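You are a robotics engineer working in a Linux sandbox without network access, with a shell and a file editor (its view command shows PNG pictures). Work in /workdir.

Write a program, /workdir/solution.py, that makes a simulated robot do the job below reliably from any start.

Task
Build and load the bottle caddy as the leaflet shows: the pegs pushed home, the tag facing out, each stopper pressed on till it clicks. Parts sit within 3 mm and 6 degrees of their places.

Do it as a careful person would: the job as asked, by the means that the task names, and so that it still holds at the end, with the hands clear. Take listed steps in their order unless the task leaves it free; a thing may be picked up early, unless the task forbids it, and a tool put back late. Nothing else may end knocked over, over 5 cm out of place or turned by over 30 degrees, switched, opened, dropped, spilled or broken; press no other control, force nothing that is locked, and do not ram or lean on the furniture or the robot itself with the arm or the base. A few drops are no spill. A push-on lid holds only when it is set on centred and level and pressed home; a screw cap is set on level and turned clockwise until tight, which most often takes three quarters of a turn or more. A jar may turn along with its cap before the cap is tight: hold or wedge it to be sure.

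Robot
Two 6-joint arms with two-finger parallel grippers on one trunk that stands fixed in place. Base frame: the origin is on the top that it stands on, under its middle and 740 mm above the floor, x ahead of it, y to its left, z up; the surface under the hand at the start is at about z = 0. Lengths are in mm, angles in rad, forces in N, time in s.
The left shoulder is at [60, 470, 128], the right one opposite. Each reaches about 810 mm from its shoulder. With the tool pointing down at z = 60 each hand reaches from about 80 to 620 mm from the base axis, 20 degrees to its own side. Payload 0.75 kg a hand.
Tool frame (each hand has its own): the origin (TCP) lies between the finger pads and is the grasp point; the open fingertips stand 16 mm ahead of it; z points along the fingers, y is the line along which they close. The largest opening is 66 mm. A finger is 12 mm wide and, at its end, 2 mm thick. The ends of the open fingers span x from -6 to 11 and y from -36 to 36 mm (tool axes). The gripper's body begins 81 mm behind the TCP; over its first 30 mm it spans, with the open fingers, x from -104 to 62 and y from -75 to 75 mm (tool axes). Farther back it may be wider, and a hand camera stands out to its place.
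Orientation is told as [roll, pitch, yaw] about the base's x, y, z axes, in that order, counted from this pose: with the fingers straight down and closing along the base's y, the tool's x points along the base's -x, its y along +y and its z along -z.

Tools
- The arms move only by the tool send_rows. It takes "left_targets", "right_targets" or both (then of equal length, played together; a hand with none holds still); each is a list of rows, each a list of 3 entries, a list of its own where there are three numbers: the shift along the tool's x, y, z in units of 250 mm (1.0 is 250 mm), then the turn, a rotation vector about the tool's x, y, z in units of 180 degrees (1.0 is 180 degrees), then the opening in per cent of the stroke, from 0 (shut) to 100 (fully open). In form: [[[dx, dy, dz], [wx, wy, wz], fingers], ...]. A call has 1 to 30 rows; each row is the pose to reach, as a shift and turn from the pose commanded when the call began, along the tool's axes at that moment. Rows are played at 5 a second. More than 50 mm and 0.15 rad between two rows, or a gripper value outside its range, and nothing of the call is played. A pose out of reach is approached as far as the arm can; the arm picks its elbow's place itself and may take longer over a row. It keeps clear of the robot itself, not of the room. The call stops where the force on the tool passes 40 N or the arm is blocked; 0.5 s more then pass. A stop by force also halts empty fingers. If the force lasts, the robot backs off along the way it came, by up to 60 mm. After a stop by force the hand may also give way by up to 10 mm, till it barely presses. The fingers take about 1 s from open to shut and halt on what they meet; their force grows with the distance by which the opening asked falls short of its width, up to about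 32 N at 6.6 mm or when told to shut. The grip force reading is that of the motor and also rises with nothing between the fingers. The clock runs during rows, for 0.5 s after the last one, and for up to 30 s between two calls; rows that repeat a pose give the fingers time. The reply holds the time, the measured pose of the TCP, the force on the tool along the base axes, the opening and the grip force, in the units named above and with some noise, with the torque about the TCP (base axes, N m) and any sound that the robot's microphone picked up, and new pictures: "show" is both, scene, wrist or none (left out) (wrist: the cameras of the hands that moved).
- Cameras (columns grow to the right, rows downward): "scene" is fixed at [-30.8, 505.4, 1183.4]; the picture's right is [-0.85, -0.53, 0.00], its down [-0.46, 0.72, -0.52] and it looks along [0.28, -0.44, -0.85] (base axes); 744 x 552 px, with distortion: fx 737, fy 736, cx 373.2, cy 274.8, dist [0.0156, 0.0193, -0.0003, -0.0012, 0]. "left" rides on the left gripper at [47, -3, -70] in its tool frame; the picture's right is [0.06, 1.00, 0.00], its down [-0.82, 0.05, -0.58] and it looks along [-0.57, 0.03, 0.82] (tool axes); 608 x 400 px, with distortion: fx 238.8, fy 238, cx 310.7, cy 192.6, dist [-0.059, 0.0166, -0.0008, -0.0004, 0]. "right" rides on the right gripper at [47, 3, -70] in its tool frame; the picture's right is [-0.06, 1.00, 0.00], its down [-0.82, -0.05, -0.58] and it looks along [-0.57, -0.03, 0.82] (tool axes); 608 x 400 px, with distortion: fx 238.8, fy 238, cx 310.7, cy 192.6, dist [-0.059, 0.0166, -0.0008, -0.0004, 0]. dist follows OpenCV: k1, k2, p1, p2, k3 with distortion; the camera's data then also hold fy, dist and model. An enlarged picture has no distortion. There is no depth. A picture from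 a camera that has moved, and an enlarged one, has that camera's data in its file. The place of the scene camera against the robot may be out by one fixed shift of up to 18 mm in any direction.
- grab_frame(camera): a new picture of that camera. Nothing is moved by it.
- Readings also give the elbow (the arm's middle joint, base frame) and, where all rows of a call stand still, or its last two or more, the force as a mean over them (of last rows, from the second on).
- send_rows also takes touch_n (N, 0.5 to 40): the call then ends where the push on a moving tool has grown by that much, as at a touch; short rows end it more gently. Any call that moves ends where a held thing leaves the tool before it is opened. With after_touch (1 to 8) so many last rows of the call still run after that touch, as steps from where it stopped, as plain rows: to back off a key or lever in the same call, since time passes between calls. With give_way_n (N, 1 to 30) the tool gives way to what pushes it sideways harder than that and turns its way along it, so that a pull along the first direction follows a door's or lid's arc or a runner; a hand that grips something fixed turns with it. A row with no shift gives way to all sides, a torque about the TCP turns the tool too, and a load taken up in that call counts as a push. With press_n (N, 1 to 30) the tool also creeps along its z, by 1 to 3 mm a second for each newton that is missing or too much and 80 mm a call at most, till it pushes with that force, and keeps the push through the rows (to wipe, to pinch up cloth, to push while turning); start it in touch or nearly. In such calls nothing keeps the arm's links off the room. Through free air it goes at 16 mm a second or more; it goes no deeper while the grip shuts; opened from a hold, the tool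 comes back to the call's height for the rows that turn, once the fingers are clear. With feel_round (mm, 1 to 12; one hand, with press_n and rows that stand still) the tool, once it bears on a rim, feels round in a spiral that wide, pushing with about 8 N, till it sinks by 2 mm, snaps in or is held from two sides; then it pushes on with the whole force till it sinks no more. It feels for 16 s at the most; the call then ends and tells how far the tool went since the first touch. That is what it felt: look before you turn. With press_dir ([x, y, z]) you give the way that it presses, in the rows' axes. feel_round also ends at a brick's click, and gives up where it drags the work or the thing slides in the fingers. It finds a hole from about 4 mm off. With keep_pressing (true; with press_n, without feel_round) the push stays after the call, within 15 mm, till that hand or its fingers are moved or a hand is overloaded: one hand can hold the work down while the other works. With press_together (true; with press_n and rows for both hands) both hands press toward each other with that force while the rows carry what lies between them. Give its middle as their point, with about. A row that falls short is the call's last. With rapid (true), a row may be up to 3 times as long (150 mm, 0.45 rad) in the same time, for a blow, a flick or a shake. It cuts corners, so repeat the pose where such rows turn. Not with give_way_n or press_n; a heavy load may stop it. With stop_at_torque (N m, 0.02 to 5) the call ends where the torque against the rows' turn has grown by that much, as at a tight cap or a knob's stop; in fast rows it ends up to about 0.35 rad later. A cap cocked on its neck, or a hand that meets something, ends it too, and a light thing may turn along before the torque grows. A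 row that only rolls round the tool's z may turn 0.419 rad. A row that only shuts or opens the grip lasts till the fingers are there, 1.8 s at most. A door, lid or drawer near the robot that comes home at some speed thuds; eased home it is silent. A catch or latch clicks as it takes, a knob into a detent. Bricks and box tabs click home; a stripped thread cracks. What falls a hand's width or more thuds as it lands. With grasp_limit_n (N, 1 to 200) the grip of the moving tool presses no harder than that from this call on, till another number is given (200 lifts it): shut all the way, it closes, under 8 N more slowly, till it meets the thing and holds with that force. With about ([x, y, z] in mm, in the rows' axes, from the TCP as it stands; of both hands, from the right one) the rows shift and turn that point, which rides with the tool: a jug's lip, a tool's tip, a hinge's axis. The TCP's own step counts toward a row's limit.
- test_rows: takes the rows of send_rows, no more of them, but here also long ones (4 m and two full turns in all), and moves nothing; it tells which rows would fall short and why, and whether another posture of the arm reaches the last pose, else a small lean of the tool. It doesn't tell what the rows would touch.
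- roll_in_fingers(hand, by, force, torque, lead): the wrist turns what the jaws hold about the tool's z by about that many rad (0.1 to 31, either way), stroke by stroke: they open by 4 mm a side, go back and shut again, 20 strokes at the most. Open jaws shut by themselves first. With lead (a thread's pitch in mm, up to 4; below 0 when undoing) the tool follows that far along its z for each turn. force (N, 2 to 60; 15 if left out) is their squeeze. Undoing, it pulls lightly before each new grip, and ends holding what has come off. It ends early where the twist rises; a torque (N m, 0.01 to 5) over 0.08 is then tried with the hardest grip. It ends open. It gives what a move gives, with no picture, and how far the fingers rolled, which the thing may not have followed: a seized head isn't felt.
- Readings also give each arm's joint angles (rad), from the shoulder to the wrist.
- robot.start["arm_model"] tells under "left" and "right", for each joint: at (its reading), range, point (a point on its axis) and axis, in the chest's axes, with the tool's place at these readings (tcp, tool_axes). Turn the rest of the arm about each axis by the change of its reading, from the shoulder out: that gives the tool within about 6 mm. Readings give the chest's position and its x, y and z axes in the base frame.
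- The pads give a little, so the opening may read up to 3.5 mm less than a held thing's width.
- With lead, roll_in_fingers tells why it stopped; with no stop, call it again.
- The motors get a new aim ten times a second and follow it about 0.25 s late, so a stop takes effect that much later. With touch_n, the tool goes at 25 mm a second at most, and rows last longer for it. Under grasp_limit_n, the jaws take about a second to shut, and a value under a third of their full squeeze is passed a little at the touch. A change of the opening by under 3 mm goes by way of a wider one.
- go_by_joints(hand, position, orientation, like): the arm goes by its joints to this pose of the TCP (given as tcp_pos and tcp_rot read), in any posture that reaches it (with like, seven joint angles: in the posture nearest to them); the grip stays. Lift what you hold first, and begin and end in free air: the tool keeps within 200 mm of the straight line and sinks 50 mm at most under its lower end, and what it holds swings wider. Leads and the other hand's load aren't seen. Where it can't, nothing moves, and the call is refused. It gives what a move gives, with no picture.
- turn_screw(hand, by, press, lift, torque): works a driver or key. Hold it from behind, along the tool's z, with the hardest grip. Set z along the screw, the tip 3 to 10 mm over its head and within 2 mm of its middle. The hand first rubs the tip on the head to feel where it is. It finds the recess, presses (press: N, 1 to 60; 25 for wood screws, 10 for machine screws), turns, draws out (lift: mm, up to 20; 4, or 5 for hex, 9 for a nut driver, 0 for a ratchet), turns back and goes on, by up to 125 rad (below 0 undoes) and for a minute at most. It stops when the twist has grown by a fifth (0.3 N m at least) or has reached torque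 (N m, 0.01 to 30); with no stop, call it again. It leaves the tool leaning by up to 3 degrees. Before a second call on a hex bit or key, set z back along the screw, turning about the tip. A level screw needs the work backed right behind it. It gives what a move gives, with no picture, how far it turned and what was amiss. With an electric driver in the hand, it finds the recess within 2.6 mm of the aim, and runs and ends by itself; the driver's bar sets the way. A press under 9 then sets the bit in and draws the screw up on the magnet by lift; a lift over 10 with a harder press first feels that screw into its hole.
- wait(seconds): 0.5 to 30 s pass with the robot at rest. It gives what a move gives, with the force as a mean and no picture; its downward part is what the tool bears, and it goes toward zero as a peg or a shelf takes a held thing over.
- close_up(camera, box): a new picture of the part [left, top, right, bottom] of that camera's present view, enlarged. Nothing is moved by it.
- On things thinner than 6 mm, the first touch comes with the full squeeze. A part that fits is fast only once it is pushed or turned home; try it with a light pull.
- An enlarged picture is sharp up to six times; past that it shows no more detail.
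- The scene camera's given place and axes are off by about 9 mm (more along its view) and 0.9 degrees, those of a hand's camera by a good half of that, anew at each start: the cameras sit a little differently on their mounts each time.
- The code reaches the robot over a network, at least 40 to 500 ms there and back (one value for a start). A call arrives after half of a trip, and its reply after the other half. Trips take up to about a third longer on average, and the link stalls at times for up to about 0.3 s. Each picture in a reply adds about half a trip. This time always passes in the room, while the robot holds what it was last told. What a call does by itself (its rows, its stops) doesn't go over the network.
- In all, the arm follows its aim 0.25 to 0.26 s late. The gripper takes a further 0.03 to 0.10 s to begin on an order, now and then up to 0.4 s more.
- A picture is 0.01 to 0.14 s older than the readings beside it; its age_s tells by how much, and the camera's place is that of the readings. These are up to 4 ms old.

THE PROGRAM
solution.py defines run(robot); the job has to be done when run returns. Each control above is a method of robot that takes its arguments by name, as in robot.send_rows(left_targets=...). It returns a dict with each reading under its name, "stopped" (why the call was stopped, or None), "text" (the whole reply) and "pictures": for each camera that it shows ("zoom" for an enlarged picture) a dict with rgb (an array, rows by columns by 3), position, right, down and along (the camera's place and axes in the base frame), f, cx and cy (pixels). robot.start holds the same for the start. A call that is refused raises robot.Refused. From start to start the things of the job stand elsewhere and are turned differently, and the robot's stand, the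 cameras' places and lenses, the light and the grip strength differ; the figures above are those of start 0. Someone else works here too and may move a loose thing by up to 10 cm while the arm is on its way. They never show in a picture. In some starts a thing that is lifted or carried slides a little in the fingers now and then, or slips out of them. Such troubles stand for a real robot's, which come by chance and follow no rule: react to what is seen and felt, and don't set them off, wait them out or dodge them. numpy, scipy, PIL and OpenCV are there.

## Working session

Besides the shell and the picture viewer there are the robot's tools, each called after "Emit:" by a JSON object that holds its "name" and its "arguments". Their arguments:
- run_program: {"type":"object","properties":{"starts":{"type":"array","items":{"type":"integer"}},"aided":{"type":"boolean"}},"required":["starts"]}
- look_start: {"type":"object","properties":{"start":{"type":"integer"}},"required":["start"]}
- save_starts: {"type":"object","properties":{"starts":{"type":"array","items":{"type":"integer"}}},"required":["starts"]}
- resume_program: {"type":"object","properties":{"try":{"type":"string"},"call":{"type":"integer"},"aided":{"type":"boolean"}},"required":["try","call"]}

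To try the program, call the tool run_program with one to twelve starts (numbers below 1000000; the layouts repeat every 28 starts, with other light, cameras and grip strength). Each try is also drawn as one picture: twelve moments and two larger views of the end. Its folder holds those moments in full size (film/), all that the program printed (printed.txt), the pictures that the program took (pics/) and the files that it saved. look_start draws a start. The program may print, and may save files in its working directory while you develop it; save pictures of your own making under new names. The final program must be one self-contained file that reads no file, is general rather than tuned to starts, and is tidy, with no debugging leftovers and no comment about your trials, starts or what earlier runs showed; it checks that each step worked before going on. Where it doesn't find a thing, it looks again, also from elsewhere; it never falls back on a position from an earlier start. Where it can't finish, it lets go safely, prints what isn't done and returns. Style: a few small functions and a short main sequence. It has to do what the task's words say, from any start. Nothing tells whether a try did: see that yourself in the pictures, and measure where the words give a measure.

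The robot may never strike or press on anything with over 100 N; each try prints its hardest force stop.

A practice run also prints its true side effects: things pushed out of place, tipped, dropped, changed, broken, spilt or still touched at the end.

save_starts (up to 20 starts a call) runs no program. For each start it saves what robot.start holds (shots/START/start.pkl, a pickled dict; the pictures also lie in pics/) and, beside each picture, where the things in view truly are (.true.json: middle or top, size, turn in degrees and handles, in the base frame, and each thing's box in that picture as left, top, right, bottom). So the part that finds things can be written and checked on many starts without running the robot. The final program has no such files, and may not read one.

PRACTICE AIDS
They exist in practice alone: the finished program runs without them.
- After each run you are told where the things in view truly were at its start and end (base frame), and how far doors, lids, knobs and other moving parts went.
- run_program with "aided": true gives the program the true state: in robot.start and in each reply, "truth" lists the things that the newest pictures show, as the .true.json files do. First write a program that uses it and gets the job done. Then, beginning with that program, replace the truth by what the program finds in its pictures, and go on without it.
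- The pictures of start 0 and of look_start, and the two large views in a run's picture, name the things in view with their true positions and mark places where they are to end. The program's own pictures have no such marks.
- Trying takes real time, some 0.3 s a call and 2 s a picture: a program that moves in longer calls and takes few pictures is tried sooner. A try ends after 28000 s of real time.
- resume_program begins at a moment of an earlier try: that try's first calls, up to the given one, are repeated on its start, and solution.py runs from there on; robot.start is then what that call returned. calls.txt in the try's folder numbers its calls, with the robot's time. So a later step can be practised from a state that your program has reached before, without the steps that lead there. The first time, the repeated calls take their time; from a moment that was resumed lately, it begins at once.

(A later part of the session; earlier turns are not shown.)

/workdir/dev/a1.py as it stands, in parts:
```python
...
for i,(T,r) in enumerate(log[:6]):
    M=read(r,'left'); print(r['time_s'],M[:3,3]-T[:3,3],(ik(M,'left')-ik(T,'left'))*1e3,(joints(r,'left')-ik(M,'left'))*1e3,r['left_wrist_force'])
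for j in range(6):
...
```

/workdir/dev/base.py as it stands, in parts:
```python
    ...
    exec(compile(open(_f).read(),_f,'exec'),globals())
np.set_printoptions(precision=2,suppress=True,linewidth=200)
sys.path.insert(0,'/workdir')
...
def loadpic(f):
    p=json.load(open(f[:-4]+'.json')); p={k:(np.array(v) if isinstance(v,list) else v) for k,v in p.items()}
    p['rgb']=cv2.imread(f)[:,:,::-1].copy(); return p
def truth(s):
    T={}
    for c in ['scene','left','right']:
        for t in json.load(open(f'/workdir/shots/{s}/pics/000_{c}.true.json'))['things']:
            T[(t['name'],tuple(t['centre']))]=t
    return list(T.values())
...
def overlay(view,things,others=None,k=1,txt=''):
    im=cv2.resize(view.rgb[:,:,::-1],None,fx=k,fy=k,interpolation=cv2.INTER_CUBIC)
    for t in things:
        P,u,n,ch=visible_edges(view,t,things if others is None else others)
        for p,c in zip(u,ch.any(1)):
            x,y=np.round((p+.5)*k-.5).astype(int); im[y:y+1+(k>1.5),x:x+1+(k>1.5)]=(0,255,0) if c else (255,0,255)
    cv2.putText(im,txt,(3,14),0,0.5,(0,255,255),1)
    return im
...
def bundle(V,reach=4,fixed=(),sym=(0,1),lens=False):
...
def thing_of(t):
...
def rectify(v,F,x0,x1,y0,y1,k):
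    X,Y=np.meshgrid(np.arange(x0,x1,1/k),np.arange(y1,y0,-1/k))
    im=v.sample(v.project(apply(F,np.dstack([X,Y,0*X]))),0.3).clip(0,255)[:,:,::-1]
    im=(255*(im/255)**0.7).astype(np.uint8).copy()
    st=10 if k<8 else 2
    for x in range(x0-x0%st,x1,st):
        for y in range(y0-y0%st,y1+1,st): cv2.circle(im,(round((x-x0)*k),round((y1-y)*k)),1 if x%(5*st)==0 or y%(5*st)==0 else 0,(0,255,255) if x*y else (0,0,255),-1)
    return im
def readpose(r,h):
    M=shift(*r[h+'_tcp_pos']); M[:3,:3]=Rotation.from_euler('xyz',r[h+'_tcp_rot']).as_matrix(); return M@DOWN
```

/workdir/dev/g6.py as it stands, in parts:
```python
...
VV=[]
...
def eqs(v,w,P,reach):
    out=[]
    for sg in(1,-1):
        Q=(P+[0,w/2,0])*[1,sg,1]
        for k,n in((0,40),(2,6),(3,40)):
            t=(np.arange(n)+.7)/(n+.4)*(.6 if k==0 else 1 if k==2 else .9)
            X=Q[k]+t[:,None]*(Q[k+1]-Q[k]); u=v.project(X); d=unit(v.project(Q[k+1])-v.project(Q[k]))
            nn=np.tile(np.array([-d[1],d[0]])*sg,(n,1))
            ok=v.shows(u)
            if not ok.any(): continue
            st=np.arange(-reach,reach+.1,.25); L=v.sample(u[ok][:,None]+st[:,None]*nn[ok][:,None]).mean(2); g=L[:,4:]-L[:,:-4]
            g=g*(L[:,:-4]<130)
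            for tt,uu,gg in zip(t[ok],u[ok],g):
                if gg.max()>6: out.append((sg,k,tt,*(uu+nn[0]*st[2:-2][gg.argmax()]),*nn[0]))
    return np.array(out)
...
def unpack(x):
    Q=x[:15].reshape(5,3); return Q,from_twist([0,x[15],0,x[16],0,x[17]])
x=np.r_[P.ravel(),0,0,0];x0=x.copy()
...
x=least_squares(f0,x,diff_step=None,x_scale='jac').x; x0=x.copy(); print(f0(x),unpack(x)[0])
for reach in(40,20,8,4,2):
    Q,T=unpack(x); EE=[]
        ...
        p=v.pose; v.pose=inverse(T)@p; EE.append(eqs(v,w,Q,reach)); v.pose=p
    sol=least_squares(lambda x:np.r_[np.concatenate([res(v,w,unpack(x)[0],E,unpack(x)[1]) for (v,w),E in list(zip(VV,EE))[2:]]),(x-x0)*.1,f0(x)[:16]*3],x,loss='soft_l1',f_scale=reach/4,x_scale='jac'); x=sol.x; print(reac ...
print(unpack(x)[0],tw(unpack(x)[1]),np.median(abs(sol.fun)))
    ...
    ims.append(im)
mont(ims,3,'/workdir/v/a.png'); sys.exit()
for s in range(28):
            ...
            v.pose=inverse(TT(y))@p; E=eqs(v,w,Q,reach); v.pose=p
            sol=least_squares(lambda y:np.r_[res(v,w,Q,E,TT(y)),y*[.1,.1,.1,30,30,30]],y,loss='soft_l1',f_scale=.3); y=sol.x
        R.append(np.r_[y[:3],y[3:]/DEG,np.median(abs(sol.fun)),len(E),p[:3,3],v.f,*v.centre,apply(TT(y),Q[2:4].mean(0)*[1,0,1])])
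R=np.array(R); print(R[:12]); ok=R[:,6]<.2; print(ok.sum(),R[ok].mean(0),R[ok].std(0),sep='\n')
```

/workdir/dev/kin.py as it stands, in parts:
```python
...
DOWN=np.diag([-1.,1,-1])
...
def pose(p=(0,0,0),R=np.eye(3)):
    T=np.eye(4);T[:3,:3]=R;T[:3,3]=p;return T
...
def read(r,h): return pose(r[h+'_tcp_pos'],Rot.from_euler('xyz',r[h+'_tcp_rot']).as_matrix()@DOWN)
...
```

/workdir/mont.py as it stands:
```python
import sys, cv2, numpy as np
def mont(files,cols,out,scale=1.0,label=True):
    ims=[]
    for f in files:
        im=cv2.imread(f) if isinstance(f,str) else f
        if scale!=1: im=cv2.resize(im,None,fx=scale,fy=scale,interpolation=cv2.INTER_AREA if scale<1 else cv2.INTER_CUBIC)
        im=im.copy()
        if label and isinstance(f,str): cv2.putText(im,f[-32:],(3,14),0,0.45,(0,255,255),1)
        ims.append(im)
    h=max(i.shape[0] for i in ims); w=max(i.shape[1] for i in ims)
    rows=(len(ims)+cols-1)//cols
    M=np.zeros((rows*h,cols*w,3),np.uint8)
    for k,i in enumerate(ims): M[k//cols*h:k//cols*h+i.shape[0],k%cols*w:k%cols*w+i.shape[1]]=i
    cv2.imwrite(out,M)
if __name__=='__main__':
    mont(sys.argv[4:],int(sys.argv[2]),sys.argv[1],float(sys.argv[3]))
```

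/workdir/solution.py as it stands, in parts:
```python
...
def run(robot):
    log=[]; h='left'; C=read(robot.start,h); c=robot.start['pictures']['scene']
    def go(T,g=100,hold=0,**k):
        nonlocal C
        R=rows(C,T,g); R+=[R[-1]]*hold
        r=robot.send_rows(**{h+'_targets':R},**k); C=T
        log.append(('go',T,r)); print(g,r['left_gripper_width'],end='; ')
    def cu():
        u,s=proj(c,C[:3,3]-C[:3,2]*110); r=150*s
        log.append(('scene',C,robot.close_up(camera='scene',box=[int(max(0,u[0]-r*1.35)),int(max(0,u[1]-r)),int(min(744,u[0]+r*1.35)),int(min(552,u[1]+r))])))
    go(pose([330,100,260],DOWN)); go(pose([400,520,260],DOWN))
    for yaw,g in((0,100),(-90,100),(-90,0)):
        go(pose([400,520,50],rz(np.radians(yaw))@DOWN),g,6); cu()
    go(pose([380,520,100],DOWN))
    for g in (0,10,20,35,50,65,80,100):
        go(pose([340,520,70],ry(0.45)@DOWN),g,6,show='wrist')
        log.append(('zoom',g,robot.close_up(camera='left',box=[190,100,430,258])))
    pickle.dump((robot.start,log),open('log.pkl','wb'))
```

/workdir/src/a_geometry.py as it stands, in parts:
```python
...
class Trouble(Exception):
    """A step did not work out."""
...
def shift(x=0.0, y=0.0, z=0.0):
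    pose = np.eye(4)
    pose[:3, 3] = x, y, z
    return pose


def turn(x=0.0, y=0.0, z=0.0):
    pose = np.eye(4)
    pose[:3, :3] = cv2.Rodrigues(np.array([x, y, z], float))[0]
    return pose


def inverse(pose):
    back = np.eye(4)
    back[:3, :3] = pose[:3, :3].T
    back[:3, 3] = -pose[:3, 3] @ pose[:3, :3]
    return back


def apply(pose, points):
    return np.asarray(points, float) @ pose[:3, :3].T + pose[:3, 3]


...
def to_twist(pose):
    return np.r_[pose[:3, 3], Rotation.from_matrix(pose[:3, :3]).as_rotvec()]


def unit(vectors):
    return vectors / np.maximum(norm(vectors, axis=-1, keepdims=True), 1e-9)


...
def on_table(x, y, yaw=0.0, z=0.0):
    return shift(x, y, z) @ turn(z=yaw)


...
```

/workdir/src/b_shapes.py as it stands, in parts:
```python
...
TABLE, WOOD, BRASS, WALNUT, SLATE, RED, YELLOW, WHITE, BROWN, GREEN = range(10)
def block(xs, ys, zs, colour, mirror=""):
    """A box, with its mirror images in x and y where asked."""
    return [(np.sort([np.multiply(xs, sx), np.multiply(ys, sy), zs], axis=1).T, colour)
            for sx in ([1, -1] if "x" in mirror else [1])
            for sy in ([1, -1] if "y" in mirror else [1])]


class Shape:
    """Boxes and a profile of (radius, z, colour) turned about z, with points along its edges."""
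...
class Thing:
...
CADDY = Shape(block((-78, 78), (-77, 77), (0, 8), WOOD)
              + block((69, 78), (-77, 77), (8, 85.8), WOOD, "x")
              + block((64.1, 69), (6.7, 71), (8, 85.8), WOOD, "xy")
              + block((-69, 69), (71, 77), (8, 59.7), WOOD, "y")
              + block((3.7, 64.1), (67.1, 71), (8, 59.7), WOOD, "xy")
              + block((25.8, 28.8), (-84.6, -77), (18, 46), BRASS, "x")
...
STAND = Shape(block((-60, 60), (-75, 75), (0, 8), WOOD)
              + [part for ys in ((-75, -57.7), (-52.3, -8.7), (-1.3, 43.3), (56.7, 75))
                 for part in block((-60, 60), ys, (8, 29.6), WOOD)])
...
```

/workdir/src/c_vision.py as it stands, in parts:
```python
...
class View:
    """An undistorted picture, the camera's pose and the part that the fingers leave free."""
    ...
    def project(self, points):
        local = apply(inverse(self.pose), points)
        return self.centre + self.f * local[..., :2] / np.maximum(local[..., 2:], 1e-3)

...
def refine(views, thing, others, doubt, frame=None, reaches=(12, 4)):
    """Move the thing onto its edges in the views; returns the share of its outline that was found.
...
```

View /workdir/v/a.png

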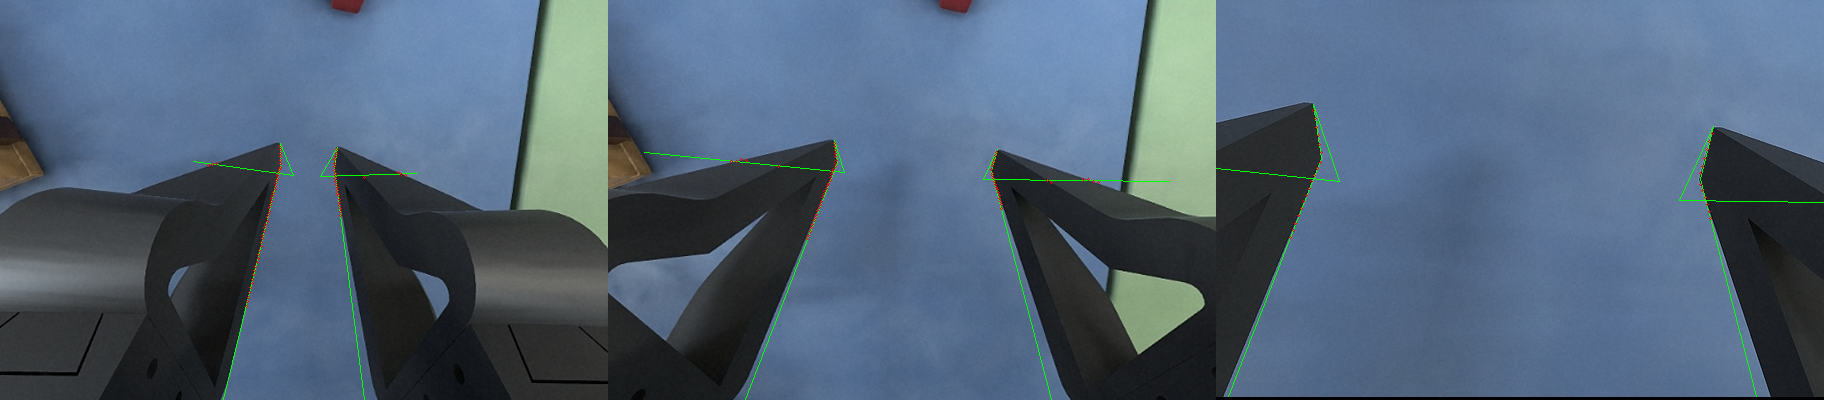

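```bash
cd /workdir/dev; python3 - <<'E'
s=open('g6.py').read()
s=s.replace("for reach in(40,20,8,4,2):","""def tri(o):
    def f(X): return np.concatenate([VV[i][0].project(apply(unpack(x)[1],(X+[0,VV[i][1]/2,0])*[1,sg,1]))-u for i,sg,u in o])
    return least_squares(f,[0,0,0.]).x
def online(A,o,z):
    def f(X):
        r=[]
        for i,sg,u in o:
            a,b=VV[i][0].project(apply(unpack(x)[1],(np.array([A,[*X,z]])+[0,VV[i][1]/2,0])*[1,sg,1])); d=unit(b-a); r.append((u-a)@[-d[1],d[0]])
        return r
    s=least_squares(f,[0,10.]); print(s.fun); return np.r_[s.x,z]
x[0:3]=online(x[3:6],[(7,-1,(0,185.25)),(7,1,(607.75,221.5)),(11,-1,(0,150.75)),(11,1,(607.75,189.5)),(15,-1,(0,122.25)),(15,1,(607.75,162.5))],-30)
x[12:15]=online(x[9:12],[(7,-1,(177,396)),(7,1,(402,396)),(15,-1,(9,396)),(15,1,(554,396))],-30)
x0=x.copy(); print(unpack(x)[0])
for reach in(6,4,2):""").replace("[2:]]),(x-x0)*.1","[6:]]),(x-x0)*1")
s=s.replace("; sys.exit()","").replace("(.6 if k==0","(.55 if k==0").replace("y,loss='soft_l1',f_scale=.3)","y,loss='cauchy',f_scale=reach/3,x_scale='jac')").replace("y*[.1,.1,.1,30,30,30]]","np.tile(y*[.03,.03,.03,30,30,30],10)]").replace("np.median(abs(sol.fun)),len(E)","np.median(abs(sol.fun[:-60])),len(E)").replace("v.f,*v.centre,","").replace("R[:,6]<.2","R[:,6]<.25")
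open('g6.py','w').write(s)
E
python3 g6.py
```

```text
[-0.83  0.17 -0.21  0.1  -0.86  0.34 -0.09 -0.46  0.52 -0.71  0.56 -0.09  0.51  0.13  0.45  0.52 -0.   -0.    0.    0.    0.    0.    0.    0.    0.    0.6   0.01  0.07 -0.    0.    0.   -1.02  0.01] [[ 31.52  26.98 -38.2 ]
 [  7.52   1.48  19.8 ]
 [  7.52  -0.02  19.8 ]
 [ -2.48   0.    20.04]
 [-28.48   4.98 -36.2 ]]
[-1.93 -1.91 -1.26 -1.51 -0.85  0.22]
[-4.09 -4.75 -4.66 -4.9 ]
[[ 18.5   21.24 -30.  ]
 [  7.52   1.48  19.8 ]
 [  7.52  -0.02  19.8 ]
 [ -2.48   0.    20.04]
 [-20.79   4.69 -30.  ]]
6 0.3210447220450233
4 0.33636723359837006
2 0.28468687178251095
[[ 17.43  23.93 -29.81]
 [  7.58   1.53  19.87]
 [  7.56  -0.18  19.75]
 [ -2.47  -0.16  19.94]
 [-20.6    4.95 -30.12]] [ 0.   -0.28  0.    0.25  0.    0.26] 0.28468687178251095
[[ -8.64  -1.32  22.4    0.24  -0.3   -1.81   0.29 107.    46.54  -2.9  -69.54  -6.45  -0.3   42.03]
 [ -5.72   0.96  -1.06  -0.03   0.03  -0.23   0.2  158.    47.59   2.35 -70.07  -3.13   1.19  18.81]
 [  5.02   1.82  -6.58   0.06   0.27   0.3    0.18 161.    48.06  -3.57 -69.42   7.97   1.49  13.48]
 [ -5.83   0.56  -1.19  -0.26   0.48  -0.34   0.22 137.    47.42   3.23 -70.02  -2.54   1.23  19.04]
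 [  1.85 -10.    -1.93  -0.02   0.14  -1.86   0.18 133.    47.44  -4.   -69.44   4.78  -8.52  18.03]
 [ -1.04   1.89  -0.11   0.35   0.49   0.13   0.23 169.    47.62   3.34 -70.41   2.29   1.23  20.1 ]
 [  1.41   1.99  -8.71   0.51   0.14  -0.02   0.18 118.    48.1   -3.43 -69.33   4.18   1.22  11.28]
 [ -6.41  -1.57   3.51   0.28  -0.46  -1.22   0.32 135.    47.35   3.46 -70.11  -4.66  -1.04  22.97]
 [  0.32   3.79  -6.77   0.69   0.98  -0.33   0.2  154.    46.48  -3.87 -69.4    4.42   2.97  13.86]
 [  5.89  -0.39  -8.15   0.1    0.12  -0.16   0.23 156.    48.09   2.86 -70.45   8.61  -0.42  11.78]
 [  7.87   3.27 -15.49  -0.43  -0.1    0.92   0.23 124.    46.48  -1.83 -69.31  10.23   3.23   4.27]
 [  0.19  -7.04  -6.11  -0.43   0.11   0.51   0.24 168.    47.07   2.28 -70.41   2.93  -6.77  13.84]]
51
[  0.83  -0.73  -3.97   0.1    0.22  -0.09   0.2  149.41  47.31  -0.15 -69.79   3.73  -0.82  16.05]
[ 4.31  3.62  6.19  0.3   0.27  0.61  0.03 20.87  0.69  3.01  0.47  4.32  3.47  6.17]
```

```bash
cd /workdir
cat > src/d_kinematics.py <<'E'


# ---------------------------------------------------------------- the arms' geometry and free paths

UPPER_ARM, CRANK, FOREARM, HAND = np.hypot(300, 60), np.arctan2(60, 300), 300.0, 199.7
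LOWEST = np.array([-2.6, -1.3, 0.10, -2.6, 0.25, -2.95])
HIGHEST = np.array([2.6, 1.17, 2.9, 2.6, 2.13, 2.95])
STROKE = 66.0


def chain(joints, shoulder):
    """The frames of the six joints and of the tool, for one posture or many."""
    joints = np.asarray(joints, float)
    frame, frames = shift(*shoulder), []
    for k, (a, b, length, bend) in enumerate([(0, 1, 0, 0), (2, 0, UPPER_ARM, CRANK), (2, 0, FOREARM, -CRANK),
                                              (0, 1, 0, 0), (2, 0, 0, 0), (0, 1, HAND, 0)]):
        spin = np.tile(np.eye(4), joints.shape[:-1] + (1, 1))
        spin[..., a, a] = spin[..., b, b] = np.cos(joints[..., k] + bend)
        spin[..., b, a] = np.sin(joints[..., k] + bend)
        spin[..., a, b] = -spin[..., b, a]
        frames.append(frame @ spin)
        frame = frames[-1] @ shift(z=length)
    return frames + [frame]


def posture(tool, shoulder):
    """Joint angles for one tool pose or many; a pose out of reach gives angles out of range."""
    wrist = tool[..., :3, 3] - HAND * tool[..., :3, 2] - shoulder
    far = np.clip(norm(wrist, axis=-1), 20, UPPER_ARM + FOREARM - 1e-6)
    waist = np.arctan2(wrist[..., 1], wrist[..., 0])
    slope = np.arctan2(norm(wrist[..., :2], axis=-1), wrist[..., 2])
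    upper = slope - np.arccos((UPPER_ARM ** 2 + far ** 2 - FOREARM ** 2) / (2 * UPPER_ARM * far)) - CRANK
    lower = slope + np.arccos((FOREARM ** 2 + far ** 2 - UPPER_ARM ** 2) / (2 * FOREARM * far))
    joints = np.stack([waist, upper, lower - upper] + [0 * waist] * 3, -1)
    rest = np.swapaxes(chain(joints, shoulder)[2], -1, -2)[..., :3, :3] @ tool[..., :3, :3]
    joints[..., 3] = np.arctan2(rest[..., 1, 2], rest[..., 0, 2])
    joints[..., 4] = np.arccos(np.clip(rest[..., 2, 2], -1, 1))
    joints[..., 5] = np.arctan2(rest[..., 2, 1], -rest[..., 2, 0])
    return joints


def joint_effects(joints, shoulder, point):
    """Columns of the shift of a point and the turn of the tool for a turn of each joint."""
    frames = chain(joints, shoulder)
    axes = np.array([frame[:3, k] for frame, k in zip(frames, (2, 1, 1, 2, 1, 2))])
    return np.c_[np.cross(axes, point - np.array(frames)[:6, :3, 3]), axes].T


def joint_room(joints):
    return np.minimum(joints - LOWEST, HIGHEST - joints).min(-1)


def hand_balls(opening):
    """Balls (x, y, z, radius) that cover the fingers, rail, cameras and wrist."""
    finger = [(0, 1, 14, 2), (6, 1, 14, 2), (-1, 3, 7, 3.5), (6, 3, 7, 3.5), (-3, 5, -1, 5), (7, 5, -1, 5),
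              (-5, 8, -12, 7), (9, 8, -12, 7), (-8, 12, -26, 10), (11, 12, -26, 10),
              (-14, 18, -48, 16), (15, 18, -48, 16), (0, 20, -68, 20)]
    balls = [(x, side * (y + opening / 2), z, r) for x, y, z, r in finger for side in (1, -1)]
    balls += [(x, y, -93, 16) for x in (-18, 12) for y in (-62, -37, -12, 12, 37, 62)]
    balls += [(50, 0, -78, 17), (-86, 0, -117, 28), (-50, 0, -125, 24), (-10, 0, -120, 30),
              (0, 0, -155, 38), (0, 0, -200, 36)]
    return np.array(balls, float)


def shape_balls(shape):
    """Balls that roughly fill a shape that is carried."""
    balls = [(0, 0, z, r) for r, z, _ in shape.profile if shape.bounds[0, 2] + r <= z <= shape.bounds[1, 2] - r]
    balls += [(r * np.cos(a), r * np.sin(a), z, 0.5) for r, z, _ in shape.profile[1:3] for a in np.arange(6) * 1.047]
    return np.r_[np.reshape(balls, (-1, 4)), np.insert(shape.points[::len(shape.points) // 70 + 1], 3, 0.5, axis=1)]


def gaps(thing, points):
    """Distance from points to a thing."""
    local = apply(inverse(thing.pose), points)
    shape = thing.shape
    outside = np.maximum(shape.bounds[0] - local, local - shape.bounds[1])
    gap = norm(np.maximum(outside, 0), axis=-1)
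    near = gap < 80
    local = local[near]
    outside = np.maximum(shape.boxes[:, 0] - local[:, None], local[:, None] - shape.boxes[:, 1])
    parts = norm(np.maximum(outside, 0), axis=-1) + np.minimum(outside.max(-1), 0)
    if len(shape.profile):
        z = np.linspace(shape.profile[0, 1] + 0.3, shape.profile[-1, 1] - 0.3, 16)
        wide = norm(local[:, :2], axis=1)[:, None] - np.interp(z, shape.profile[:, 1], shape.profile[:, 0])
        parts = np.c_[parts, np.hypot(np.maximum(wide, 0), local[:, 2:] - z)]
    gap[near] = parts.min(1)
    return gap
E
cat > src/e_arm.py <<'E'


# ---------------------------------------------------------------- moving an arm

FINGER_OUTLINE = np.array([(17.9, 23.9, -33.7), (8.1, 1.5, 16), (8.1, -0.1, 15.9), (-2, -0.1, 16), (-20.1, 4.95, -34)])
FINGER_HULLS = [[(8.5, -0.5, 16.5), (8.5, 2, 16.5), (-2.5, -0.5, 16.5), (-27, 5, -50), (-27, 30, -50),
                 (22, 4, -45), (21, 30, -45)],
                [(x, y, z) for x, z in ((24, -40), (30, -44), (33, -52), (30, -68), (-27, -50), (-20, -70))
                 for y in (4, 31)]]


class Arm:
    def __init__(self, robot, side, things):
        self.robot, self.side, self.things = robot, side, things
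        self.shoulder = np.array([60.0, 470.0 if side == "left" else -470.0, 128.0])
        self.partner, self.load, self.grip = None, None, None
        self.opening = STROKE
        self.note(robot.start)
        self.aim = self.joints.copy()
        self.mount = inverse(self.read) @ View(robot.start["pictures"][side]).told

    def note(self, reply):
        self.reply = reply
        self.read = shift(*reply[self.side + "_tcp_pos"])
        self.read[:3, :3] = Rotation.from_euler("xyz", reply[self.side + "_tcp_rot"]).as_matrix() @ DOWN[:3, :3]
        self.joints = posture(self.read, self.shoulder)
        self.width = reply[self.side + "_gripper_width"]
        self.force = np.array(reply[self.side + "_wrist_force"])

    def balls(self, joints, opening=None, load=None):
        """Centres and radii of the balls that cover the arm and its load, a (shape, grip) pair."""
        frames = chain(joints, self.shoulder)
        hand = hand_balls(self.width if opening is None else opening)
        if load is not None:
            carried = shape_balls(load[0])
            hand = np.r_[hand, np.c_[apply(load[1], carried[:, :3]), carried[:, 3]]]
        links = [(frames[6], hand), (frames[2], np.array([(0, 0, z, 38.0) for z in range(0, 280, 45)])),
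                 (frames[1], np.array([(-z / 6, 0, z, 42.0) for z in range(60, 290, 55)]))]
        centres = [ball[:, :3] @ np.swapaxes(frame[..., :3, :3], -1, -2) + frame[..., None, :3, 3]
                   for frame, ball in links]
        return np.concatenate(centres, -2), np.concatenate([ball[:, 3] for _, ball in links])

    def room(self, joints, things, opening=None, load=None, partner=True):
        """For each posture, the least gap between the arm and the things."""
        centres, radii = self.balls(joints, opening, load)
        gap = np.min([gaps(thing, centres) for thing in things if thing is not self.load], axis=0)
        if partner:
            theirs, sizes = self.partner.balls(self.partner.joints)
            gap = np.minimum(gap, (norm(centres[..., None, :] - theirs[16::2], axis=-1) - sizes[16::2]).min(-1) - 25)
        return (gap - radii).min(-1)

    def route(self, goal):
        """A path of postures to the goal that keeps clear of everything."""
        load = self.load and (self.load.shape, self.grip)
        start_room, goal_room = self.room(np.array([self.joints, goal]), self.things, load=load)
        chance, best = np.random.default_rng(0), (-np.inf, None)
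        for attempt in range(150):
            stops = [self.joints, goal]
            if attempt:
                vias = [self.raised(end, chance, min(attempt / 30, 1.5)) for end in stops]
                stops[1:1] = vias if attempt % 3 else [np.mean(vias, axis=0)]
            path = np.concatenate([np.linspace(a, b, int(norm((b - a) * [28, 28, 22, 14, 14, 8])) + 2)
                                   for a, b in zip(stops, stops[1:])])
            count = np.arange(len(path))
            wanted = np.minimum(28, np.minimum(start_room + 1.5 * count, goal_room + 1.5 * count[::-1]) - 2)
            spare = (self.room(path, self.things, load=load) - wanted).min()
            best = max(best, (spare, stops), key=lambda option: option[0])
            if spare >= 0:
                break
        if best[0] < -12:
            raise Trouble(f"the {self.side} arm finds no free way")
        return best[1][1:]

    def raised(self, joints, chance, boldness):
        tool = chain(joints, self.shoulder)[6]
        lifted = shift(z=max(0, chance.uniform(200, 380) - tool[2, 3])) @ tool
        for inward in np.arange(0, 0.7, 0.05):
            via = posture(shift(*inward * (self.shoulder - tool[:3, 3])[:2]) @ lifted, self.shoulder)
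            if joint_room(via) > 0 and abs(via[5] - joints[5]) < 2:
                break
        return np.clip(via + boldness * chance.normal(size=6) * 0.2, LOWEST, HIGHEST)

    def play(self, stops, pace=1.0, rest=0, **options):
        """Send the aim through the postures; returns the reply."""
        path = []
        for a, b in zip([self.aim] + list(stops), stops):
            poses = chain(np.linspace(a, b, 9), self.shoulder)[6]
            steps = np.array([to_twist(inverse(p) @ q) for p, q in zip(poses, poses[1:])])
            size = 8 * max(norm(steps[:, :3], axis=1).max() / 48, norm(steps[:, 3:], axis=1).max() / 0.145)
            path += list(np.linspace(a, b, int(size / pace) + 2)[1:])
        path += path[-1:] * rest
        while path:
            origin, rows = inverse(chain(self.aim, self.shoulder)[6]), []
            while path and len(rows) < 30 and (not rows or norm(rows[-1][1]) < 0.9):
                self.aim = path.pop(0)
                twist = to_twist(origin @ chain(self.aim, self.shoulder)[6])
                rows.append([(twist[:3] / 250).tolist(), (twist[3:] / np.pi).tolist(), 100 * self.opening / STROKE])
            self.note(self.robot.send_rows(**{self.side + "_targets": rows}, **options))
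            if self.reply["stopped"]:
                self.aim = self.joints.copy()
                break
        return self.reply
E
cat > build.sh <<'E'
#!/bin/bash
# build.sh [dev main]: solution.py from src (and a practice main, if given)
cd /workdir; cat src/*.py > solution.py
if [ -n "$1" ]; then sed -n '/^#DEV/,$p' dev/base.py >> solution.py; cat "$@" >> solution.py; fi
python3 -m py_compile solution.py
E
chmod +x build.sh; sed -i 's/^np.set_printoptions/#DEV\nimport os,pickle,json,sys,time\nnp.set_printoptions/' dev/base.py
cat >> src/b_shapes.py <<'E'
LEAFLET = Shape(block((-210, 210), (0, 3), (0, 322), WHITE), spacing=8)
LEAFLET_LEAN = turn(x=-35 * DEG)
TOP = Thing("table", Shape(block((-2000, 2000), (-2000, 2000), (-500, 0), TABLE), spacing=4000), np.eye(4))
POST = Shape(profile=[(0, 0, SLATE), (46, 0, SLATE), (46, 60, SLATE), (35, 110, SLATE), (0, 110, SLATE)])
POLE = Shape(block((-22, 22), (-22, 22), (0, 900), SLATE), spacing=300)
FOOT = Shape(profile=[(0, 0, SLATE), (105, 0, SLATE), (105, 12, SLATE), (68, 13, SLATE), (62, 80, SLATE),
                      (50, 170, SLATE), (0, 170, SLATE)])
E
cat >> dev/base.py <<'E'
def fixtures():
    return [TOP,Thing('post',POST,np.eye(4)),Thing('pole',POLE,shift(z=60)@turn(y=-22*DEG)),Thing('foot',FOOT,shift(60,470)),Thing('foot',FOOT,shift(60,-470))]
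def true_things(T):
    out=[x for x in map(thing_of,T) if x]
    for t in T:
        if t['name']=='leaflet': out.append(Thing('leaflet',LEAFLET,on_table(*t['centre'][:2],t['yaw']*DEG)@shift(y=-95)@LEAFLET_LEAN))
    return out
E
cd dev; rm -f ../v/a.png; cat > g9.py <<'E'
from base import *
ims=[]
for s in (11,16):
    v=View(loadpic(f'/workdir/shots/{s}/pics/000_scene.png')); TT=true_things(truth(s)); c=[t for t in TT if t.shape is (STAND if s==11 else CADDY)][0]; P=c.pose; refine([v],c,[],[15,15,15,.1,.1,.1],reaches=(30,12,4)); v.pose=P@inverse(c.pose)@v.pose; c.pose=P
    F=fixtures(); F[2].shape=Shape(block((-22,22),(-22,22),(0,900),SLATE))
    ims.append(overlay(v,TT+F[1:],k=1.3))
mont(ims,2,'/workdir/v/a.png')
E
python3 g9.py
```

```text
(no output)
```

View /workdir/v/a.png

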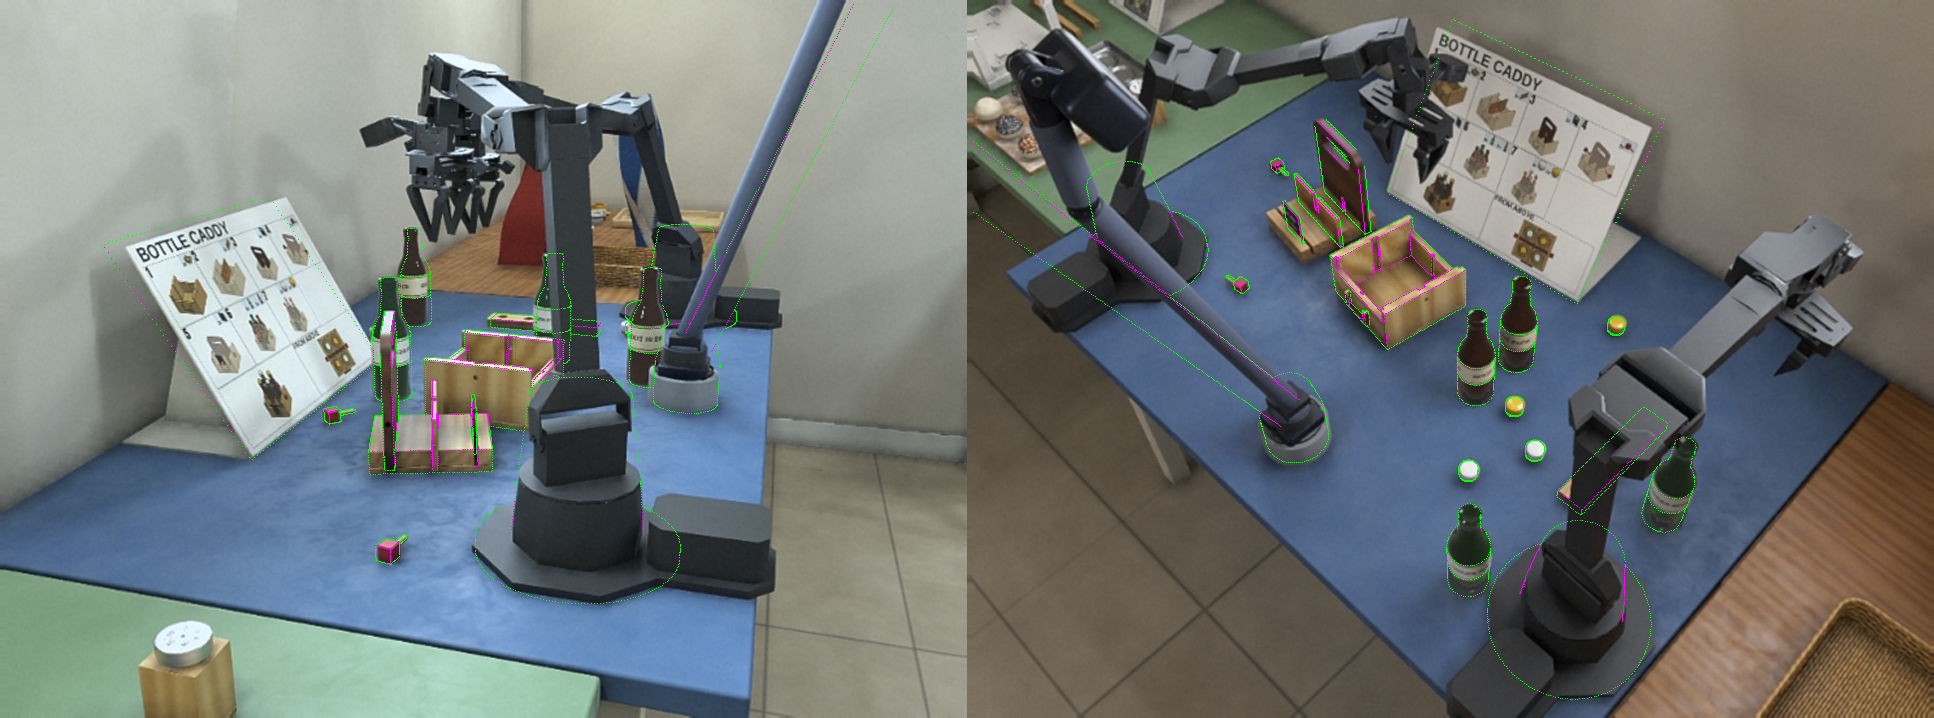

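```bash
cd /workdir; sed -i 's/(0, 322), WHITE/(0, 297), WHITE/; s/x=-35 \* DEG/x=-28 * DEG/; s/block((-22, 22), (-22, 22), (0, 900)/block((-18, 18), (-18, 18), (0, 900)/' src/b_shapes.py; sed -i 's/turn(y=-22\*DEG)/turn(y=-18*DEG)/' dev/base.py
cat > dev/m_cal.py <<'E'
def run(robot):
    things=fixtures()+true_things(robot.start['truth']); log=[]; fine=[]
    if not any(t.name=='leaflet' for t in things): things.append(Thing('leaflet',LEAFLET,on_table(465,0,-90*DEG)@LEAFLET_LEAN))
    arms=[Arm(robot,s,things) for s in('left','right')]; arms[0].partner,arms[1].partner=arms[::-1]
    park=lambda a:a.play(a.route(posture(shift(300,a.shoulder[1],300)@DOWN,a.shoulder)))
    for a in arms: park(a)
    c=[t for t in things if t.shape is CADDY][0]; rng=np.random.default_rng(1); t0=time.time()
    for a in arms:
        v=View(robot.start['pictures'][a.side]); Q=[]
        while len(Q)<28:
            T=shift(rng.uniform(50,480),np.sign(a.shoulder[1])*rng.uniform(-100,400),rng.uniform(40,330))@turn(*rng.normal(size=2)*.45,0)@turn(z=rng.uniform(-3.14,3.14))@DOWN
            v.pose=T@a.mount; u=v.project(apply(c.pose,[0,0,40]))
            if not(150<u[0]<460 and 40<u[1]<130): continue
            q=posture(T,a.shoulder)
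            if joint_room(q)>0 and a.room(q,things)>25: Q.append(q)
        while Q:
            q=Q.pop(np.argmin([norm(q-a.joints) for q in Q]))
            r=a.play(a.route(q),rest=2,show='wrist'); log.append((a.side,q,r))
            if r['stopped'] or abs(a.joints-q).max()>.05: print(q,a.joints-q,r['stopped'],[k for k in r if 'hand' in k])
        if a.side=='left':
            q0=posture(shift(*c.pose[:2,3],130)@DOWN,a.shoulder); a.play(a.route(q0))
            for j in (0,2,3,4):
                for k in list(range(1,15))+list(range(13,0,-1)):
                    q=q0.copy(); q[j]+=k*.0015; a.play([q]); fine.append((j,k*1.5,(a.joints-q0)*1e3))
        park(a)
    pickle.dump((robot.start,log,fine),open('log.pkl','wb')); print(time.time()-t0,time.process_time())
E
./build.sh dev/m_cal.py
```

```text
(no output)
```

Emit:
{"name": "run_program", "arguments": {"starts": [0,1,10,16], "aided": true}}

```text
start 0: the program crashed; ended at 0 s after 0 calls; force stops 0; side effects: none; picture: runs/008_start0/film.png
truly, at the start (base frame, mm): bottle caddy middle [303.0, 1.0, 43.0], turned 67.0 degrees; cross divider middle [339.0, 215.0, 41.0], turned 2.0 degrees; handle board middle [394.0, 217.0, 92.0], turned -88.0 degrees; chalk tag middle [290.0, 214.0, 39.0], turned -88.0 degrees; locking peg middle [485.0, 135.0, 9.0], turned -25.0 degrees; locking peg middle [486.0, 227.0, 9.0], turned -27.0 degrees; small brown bottle middle [310.0, -170.0, 89.0], turned 133.0 degrees; small brown bottle middle [554.0, -291.0, 89.0], turned 74.0 degrees; small green bottle middle [358.0, -320.0, 89.0], turned 9.0 degrees; small green bottle middle [457.0, -133.0, 89.0], turned 166.0 degrees; yellow stopper middle [402.0, -494.0, 14.0], turned 35.0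 degrees; yellow stopper middle [292.0, -271.0, 14.0], turned 45.0 degrees; white stopper middle [387.0, -250.0, 14.0], turned -138.0 degrees; white stopper middle [141.0, -87.0, 14.0], turned 58.0 degrees; slotted board stand middle [344.0, 215.0, 15.0], turned -88.0 degrees; leaflet middle [638.0, 9.0, 133.0], turned -91.0 degrees
truly, at the end (base frame, mm): bottle caddy middle [303.0, 1.0, 43.0], turned 67.0 degrees; cross divider middle [339.0, 215.0, 41.0], turned 2.0 degrees; handle board middle [394.0, 217.0, 92.0], turned -88.0 degrees; chalk tag middle [290.0, 214.0, 39.0], turned -88.0 degrees; locking peg middle [485.0, 135.0, 9.0], turned -25.0 degrees; locking peg middle [486.0, 227.0, 9.0], turned -27.0 degrees; small brown bottle middle [310.0, -170.0, 89.0], turned 133.0 degrees; small brown bottle middle [554.0, -291.0, 89.0], turned 74.0 degrees; small green bottle middle [358.0, -320.0, 89.0], turned 9.0 degrees; small green bottle middle [457.0, -133.0, 89.0], turned 166.0 degrees; yellow stopper middle [402.0, -494.0, 14.0], turned 35.0 degrees; yellow stopper middle [292.0, -271.0, 14.0], turned 45.0 degrees; white stopper middle [387.0, -250.0, 14.0], turned -138.0 degrees; white stopper middle [141.0, -87.0, 14.0], turned 58.0 degrees; slotted board stand middle [344.0, 215.0, 15.0], turned -88.0 degrees; leaflet middle [638.0, 9.0, 133.0], turned -91.0 degrees
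Traceback (most recent call last):
  File "solution.py", line 626, in run
    for a in arms: park(a)
                   ~~~~^^^
  File "solution.py", line 625, in <lambda>
    park=lambda a:a.play(a.route(posture(shift(300,a.shoulder[1],300)@DOWN,a.shoulder)))
                         ~~~~~~~^^^^^^^^^^^^^^^^^^^^^^^^^^^^^^^^^^^^^^^^^^^^^^^^^^^^^^^
  File "solution.py", line 507, in route
    raise Trouble(f"the {self.side} arm finds no free way")
<run_path>.Trouble: the left arm finds no free way

start 1: the program crashed; ended at 0 s after 0 calls; force stops 0; side effects: none; picture: runs/008_start1/film.png
truly, at the start (base frame, mm): bottle caddy middle [229.0, 10.0, 43.0], turned 178.0 degrees; cross divider middle [233.0, 312.0, 41.0], turned -8.0 degrees; handle board middle [287.0, 304.0, 92.0], turned -98.0 degrees; chalk tag middle [184.0, 319.0, 39.0], turned -98.0 degrees; locking peg middle [144.0, 169.0, 9.0], turned 143.0 degrees; locking peg middle [274.0, 150.0, 9.0], turned 19.0 degrees; small brown bottle middle [441.0, -197.0, 89.0], turned 155.0 degrees; small brown bottle middle [114.0, -124.0, 89.0], turned 14.0 degrees; small green bottle middle [400.0, -448.0, 89.0], turned -62.0 degrees; small green bottle middle [344.0, -204.0, 89.0], turned 49.0 degrees; yellow stopper middle [300.0, -118.0, 14.0], turned 89.0 degrees; yellow stopper middle [165.0, -283.0, 14.0], turned -119.0 degrees; white stopper middle [218.0, -167.0, 14.0], turned 13.0 degrees; white stopper middle [79.0, -352.0, 14.0], turned 66.0 degrees; leaflet middle [474.0, 151.0, 133.0], turned -80.0 degrees; stopper block middle [238.0, -365.0, 8.0], turned -90.0 degrees
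truly, at the end (base frame, mm): bottle caddy middle [229.0, 10.0, 43.0], turned 178.0 degrees; cross divider middle [233.0, 312.0, 41.0], turned -8.0 degrees; handle board middle [287.0, 304.0, 92.0], turned -98.0 degrees; chalk tag middle [184.0, 319.0, 39.0], turned -98.0 degrees; locking peg middle [144.0, 169.0, 9.0], turned 143.0 degrees; locking peg middle [274.0, 150.0, 9.0], turned 19.0 degrees; small brown bottle middle [441.0, -197.0, 89.0], turned 155.0 degrees; small brown bottle middle [114.0, -124.0, 89.0], turned 14.0 degrees; small green bottle middle [400.0, -448.0, 89.0], turned -62.0 degrees; small green bottle middle [344.0, -204.0, 89.0], turned 49.0 degrees; yellow stopper middle [300.0, -118.0, 14.0], turned 89.0 degrees; yellow stopper middle [165.0, -283.0, 14.0], turned -119.0 degrees; white stopper middle [218.0, -167.0, 14.0], turned 13.0 degrees; white stopper middle [79.0, -352.0, 14.0], turned 66.0 degrees; leaflet middle [474.0, 151.0, 133.0], turned -80.0 degrees; stopper block middle [238.0, -365.0, 8.0], turned -90.0 degrees
Traceback (most recent call last):
  File "solution.py", line 626, in run
    for a in arms: park(a)
                   ~~~~^^^
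  File "solution.py", line 625, in <lambda>
    park=lambda a:a.play(a.route(posture(shift(300,a.shoulder[1],300)@DOWN,a.shoulder)))
                         ~~~~~~~^^^^^^^^^^^^^^^^^^^^^^^^^^^^^^^^^^^^^^^^^^^^^^^^^^^^^^^
  File "solution.py", line 507, in route
    raise Trouble(f"the {self.side} arm finds no free way")
<run_path>.Trouble: the left arm finds no free way

start 10: the program crashed; ended at 0 s after 0 calls; force stops 0; side effects: none; picture: runs/008_start10/film.png
truly, at the start (base frame, mm): bottle caddy middle [245.0, 78.0, 43.0], turned -168.0 degrees; cross divider middle [201.0, 273.0, 41.0], turned -8.0 degrees; handle board middle [256.0, 265.0, 92.0], turned -98.0 degrees; chalk tag middle [152.0, 280.0, 39.0], turned -98.0 degrees; locking peg middle [407.0, 405.0, 9.0], turned -82.0 degrees; locking peg middle [400.0, 136.0, 9.0], turned -146.0 degrees; small brown bottle middle [292.0, -67.0, 89.0], turned 75.0 degrees; small brown bottle middle [395.0, -5.0, 89.0], turned 92.0 degrees; small green bottle middle [397.0, -93.0, 89.0], turned 73.0 degrees; small green bottle middle [487.0, -280.0, 89.0], turned 85.0 degrees; yellow stopper middle [181.0, -109.0, 14.0], turned -61.0 degrees; yellow stopper middle [320.0, -189.0, 14.0], turned -4.0 degrees; white stopper middle [174.0, -269.0, 14.0], turned 125.0 degrees; white stopper middle [65.0, -321.0, 14.0], turned -131.0 degrees; slotted board stand middle [206.0, 272.0, 15.0], turned -98.0 degrees; leaflet middle [586.0, 6.0, 133.0], turned -88.0 degrees
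truly, at the end (base frame, mm): bottle caddy middle [245.0, 78.0, 43.0], turned -168.0 degrees; cross divider middle [201.0, 273.0, 41.0], turned -8.0 degrees; handle board middle [256.0, 265.0, 92.0], turned -98.0 degrees; chalk tag middle [152.0, 280.0, 39.0], turned -98.0 degrees; locking peg middle [407.0, 405.0, 9.0], turned -82.0 degrees; locking peg middle [400.0, 136.0, 9.0], turned -146.0 degrees; small brown bottle middle [292.0, -67.0, 89.0], turned 75.0 degrees; small brown bottle middle [395.0, -5.0, 89.0], turned 92.0 degrees; small green bottle middle [397.0, -93.0, 89.0], turned 73.0 degrees; small green bottle middle [487.0, -280.0, 89.0], turned 85.0 degrees; yellow stopper middle [181.0, -109.0, 14.0], turned -61.0 degrees; yellow stopper middle [320.0, -189.0, 14.0], turned -4.0 degrees; white stopper middle [174.0, -269.0, 14.0], turned 125.0 degrees; white stopper middle [65.0, -321.0, 14.0], turned -131.0 degrees; slotted board stand middle [206.0, 272.0, 15.0], turned -98.0 degrees; leaflet middle [586.0, 6.0, 133.0], turned -88.0 degrees
Traceback (most recent call last):
  File "solution.py", line 626, in run
    for a in arms: park(a)
                   ~~~~^^^
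  File "solution.py", line 625, in <lambda>
    park=lambda a:a.play(a.route(posture(shift(300,a.shoulder[1],300)@DOWN,a.shoulder)))
                         ~~~~~~~^^^^^^^^^^^^^^^^^^^^^^^^^^^^^^^^^^^^^^^^^^^^^^^^^^^^^^^
  File "solution.py", line 507, in route
    raise Trouble(f"the {self.side} arm finds no free way")
<run_path>.Trouble: the left arm finds no free way

start 16: the program crashed; ended at 0 s after 0 calls; force stops 0; side effects: none; picture: runs/008_start16/film.png
truly, at the start (base frame, mm): bottle caddy middle [292.0, 87.0, 43.0], turned -100.0 degrees; cross divider middle [317.0, 308.0, 41.0], turned -10.0 degrees; handle board middle [371.0, 298.0, 92.0], turned -100.0 degrees; chalk tag middle [268.0, 317.0, 39.0], turned -100.0 degrees; locking peg middle [362.0, 469.0, 9.0], turned -96.0 degrees; locking peg middle [127.0, 305.0, 9.0], turned 96.0 degrees; small brown bottle middle [242.0, -135.0, 89.0], turned 101.0 degrees; small brown bottle middle [332.0, -138.0, 89.0], turned 14.0 degrees; small green bottle middle [266.0, -468.0, 89.0], turned 19.0 degrees; small green bottle middle [10.0, -338.0, 89.0], turned -128.0 degrees; yellow stopper middle [483.0, -217.0, 14.0], turned 5.0 degrees; yellow stopper middle [253.0, -204.0, 14.0], turned -166.0 degrees; white stopper middle [124.0, -231.0, 14.0], turned 67.0 degrees; white stopper middle [215.0, -277.0, 14.0], turned -132.0 degrees; leaflet middle [569.0, 83.0, 133.0], turned -86.0 degrees; stopper block middle [288.0, -365.0, 8.0], turned -90.0 degrees
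truly, at the end (base frame, mm): bottle caddy middle [292.0, 87.0, 43.0], turned -100.0 degrees; cross divider middle [317.0, 308.0, 41.0], turned -10.0 degrees; handle board middle [371.0, 298.0, 92.0], turned -100.0 degrees; chalk tag middle [268.0, 317.0, 39.0], turned -100.0 degrees; locking peg middle [362.0, 469.0, 9.0], turned -96.0 degrees; locking peg middle [127.0, 305.0, 9.0], turned 96.0 degrees; small brown bottle middle [242.0, -135.0, 89.0], turned 101.0 degrees; small brown bottle middle [332.0, -138.0, 89.0], turned 14.0 degrees; small green bottle middle [266.0, -468.0, 89.0], turned 19.0 degrees; small green bottle middle [10.0, -338.0, 89.0], turned -128.0 degrees; yellow stopper middle [483.0, -217.0, 14.0], turned 5.0 degrees; yellow stopper middle [253.0, -204.0, 14.0], turned -166.0 degrees; white stopper middle [124.0, -231.0, 14.0], turned 67.0 degrees; white stopper middle [215.0, -277.0, 14.0], turned -132.0 degrees; leaflet middle [569.0, 83.0, 133.0], turned -86.0 degrees; stopper block middle [288.0, -365.0, 8.0], turned -90.0 degrees
Traceback (most recent call last):
  File "solution.py", line 626, in run
    for a in arms: park(a)
                   ~~~~^^^
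  File "solution.py", line 625, in <lambda>
    park=lambda a:a.play(a.route(posture(shift(300,a.shoulder[1],300)@DOWN,a.shoulder)))
                         ~~~~~~~^^^^^^^^^^^^^^^^^^^^^^^^^^^^^^^^^^^^^^^^^^^^^^^^^^^^^^^
  File "solution.py", line 507, in route
    raise Trouble(f"the {self.side} arm finds no free way")
<run_path>.Trouble: the left arm finds no free way
```

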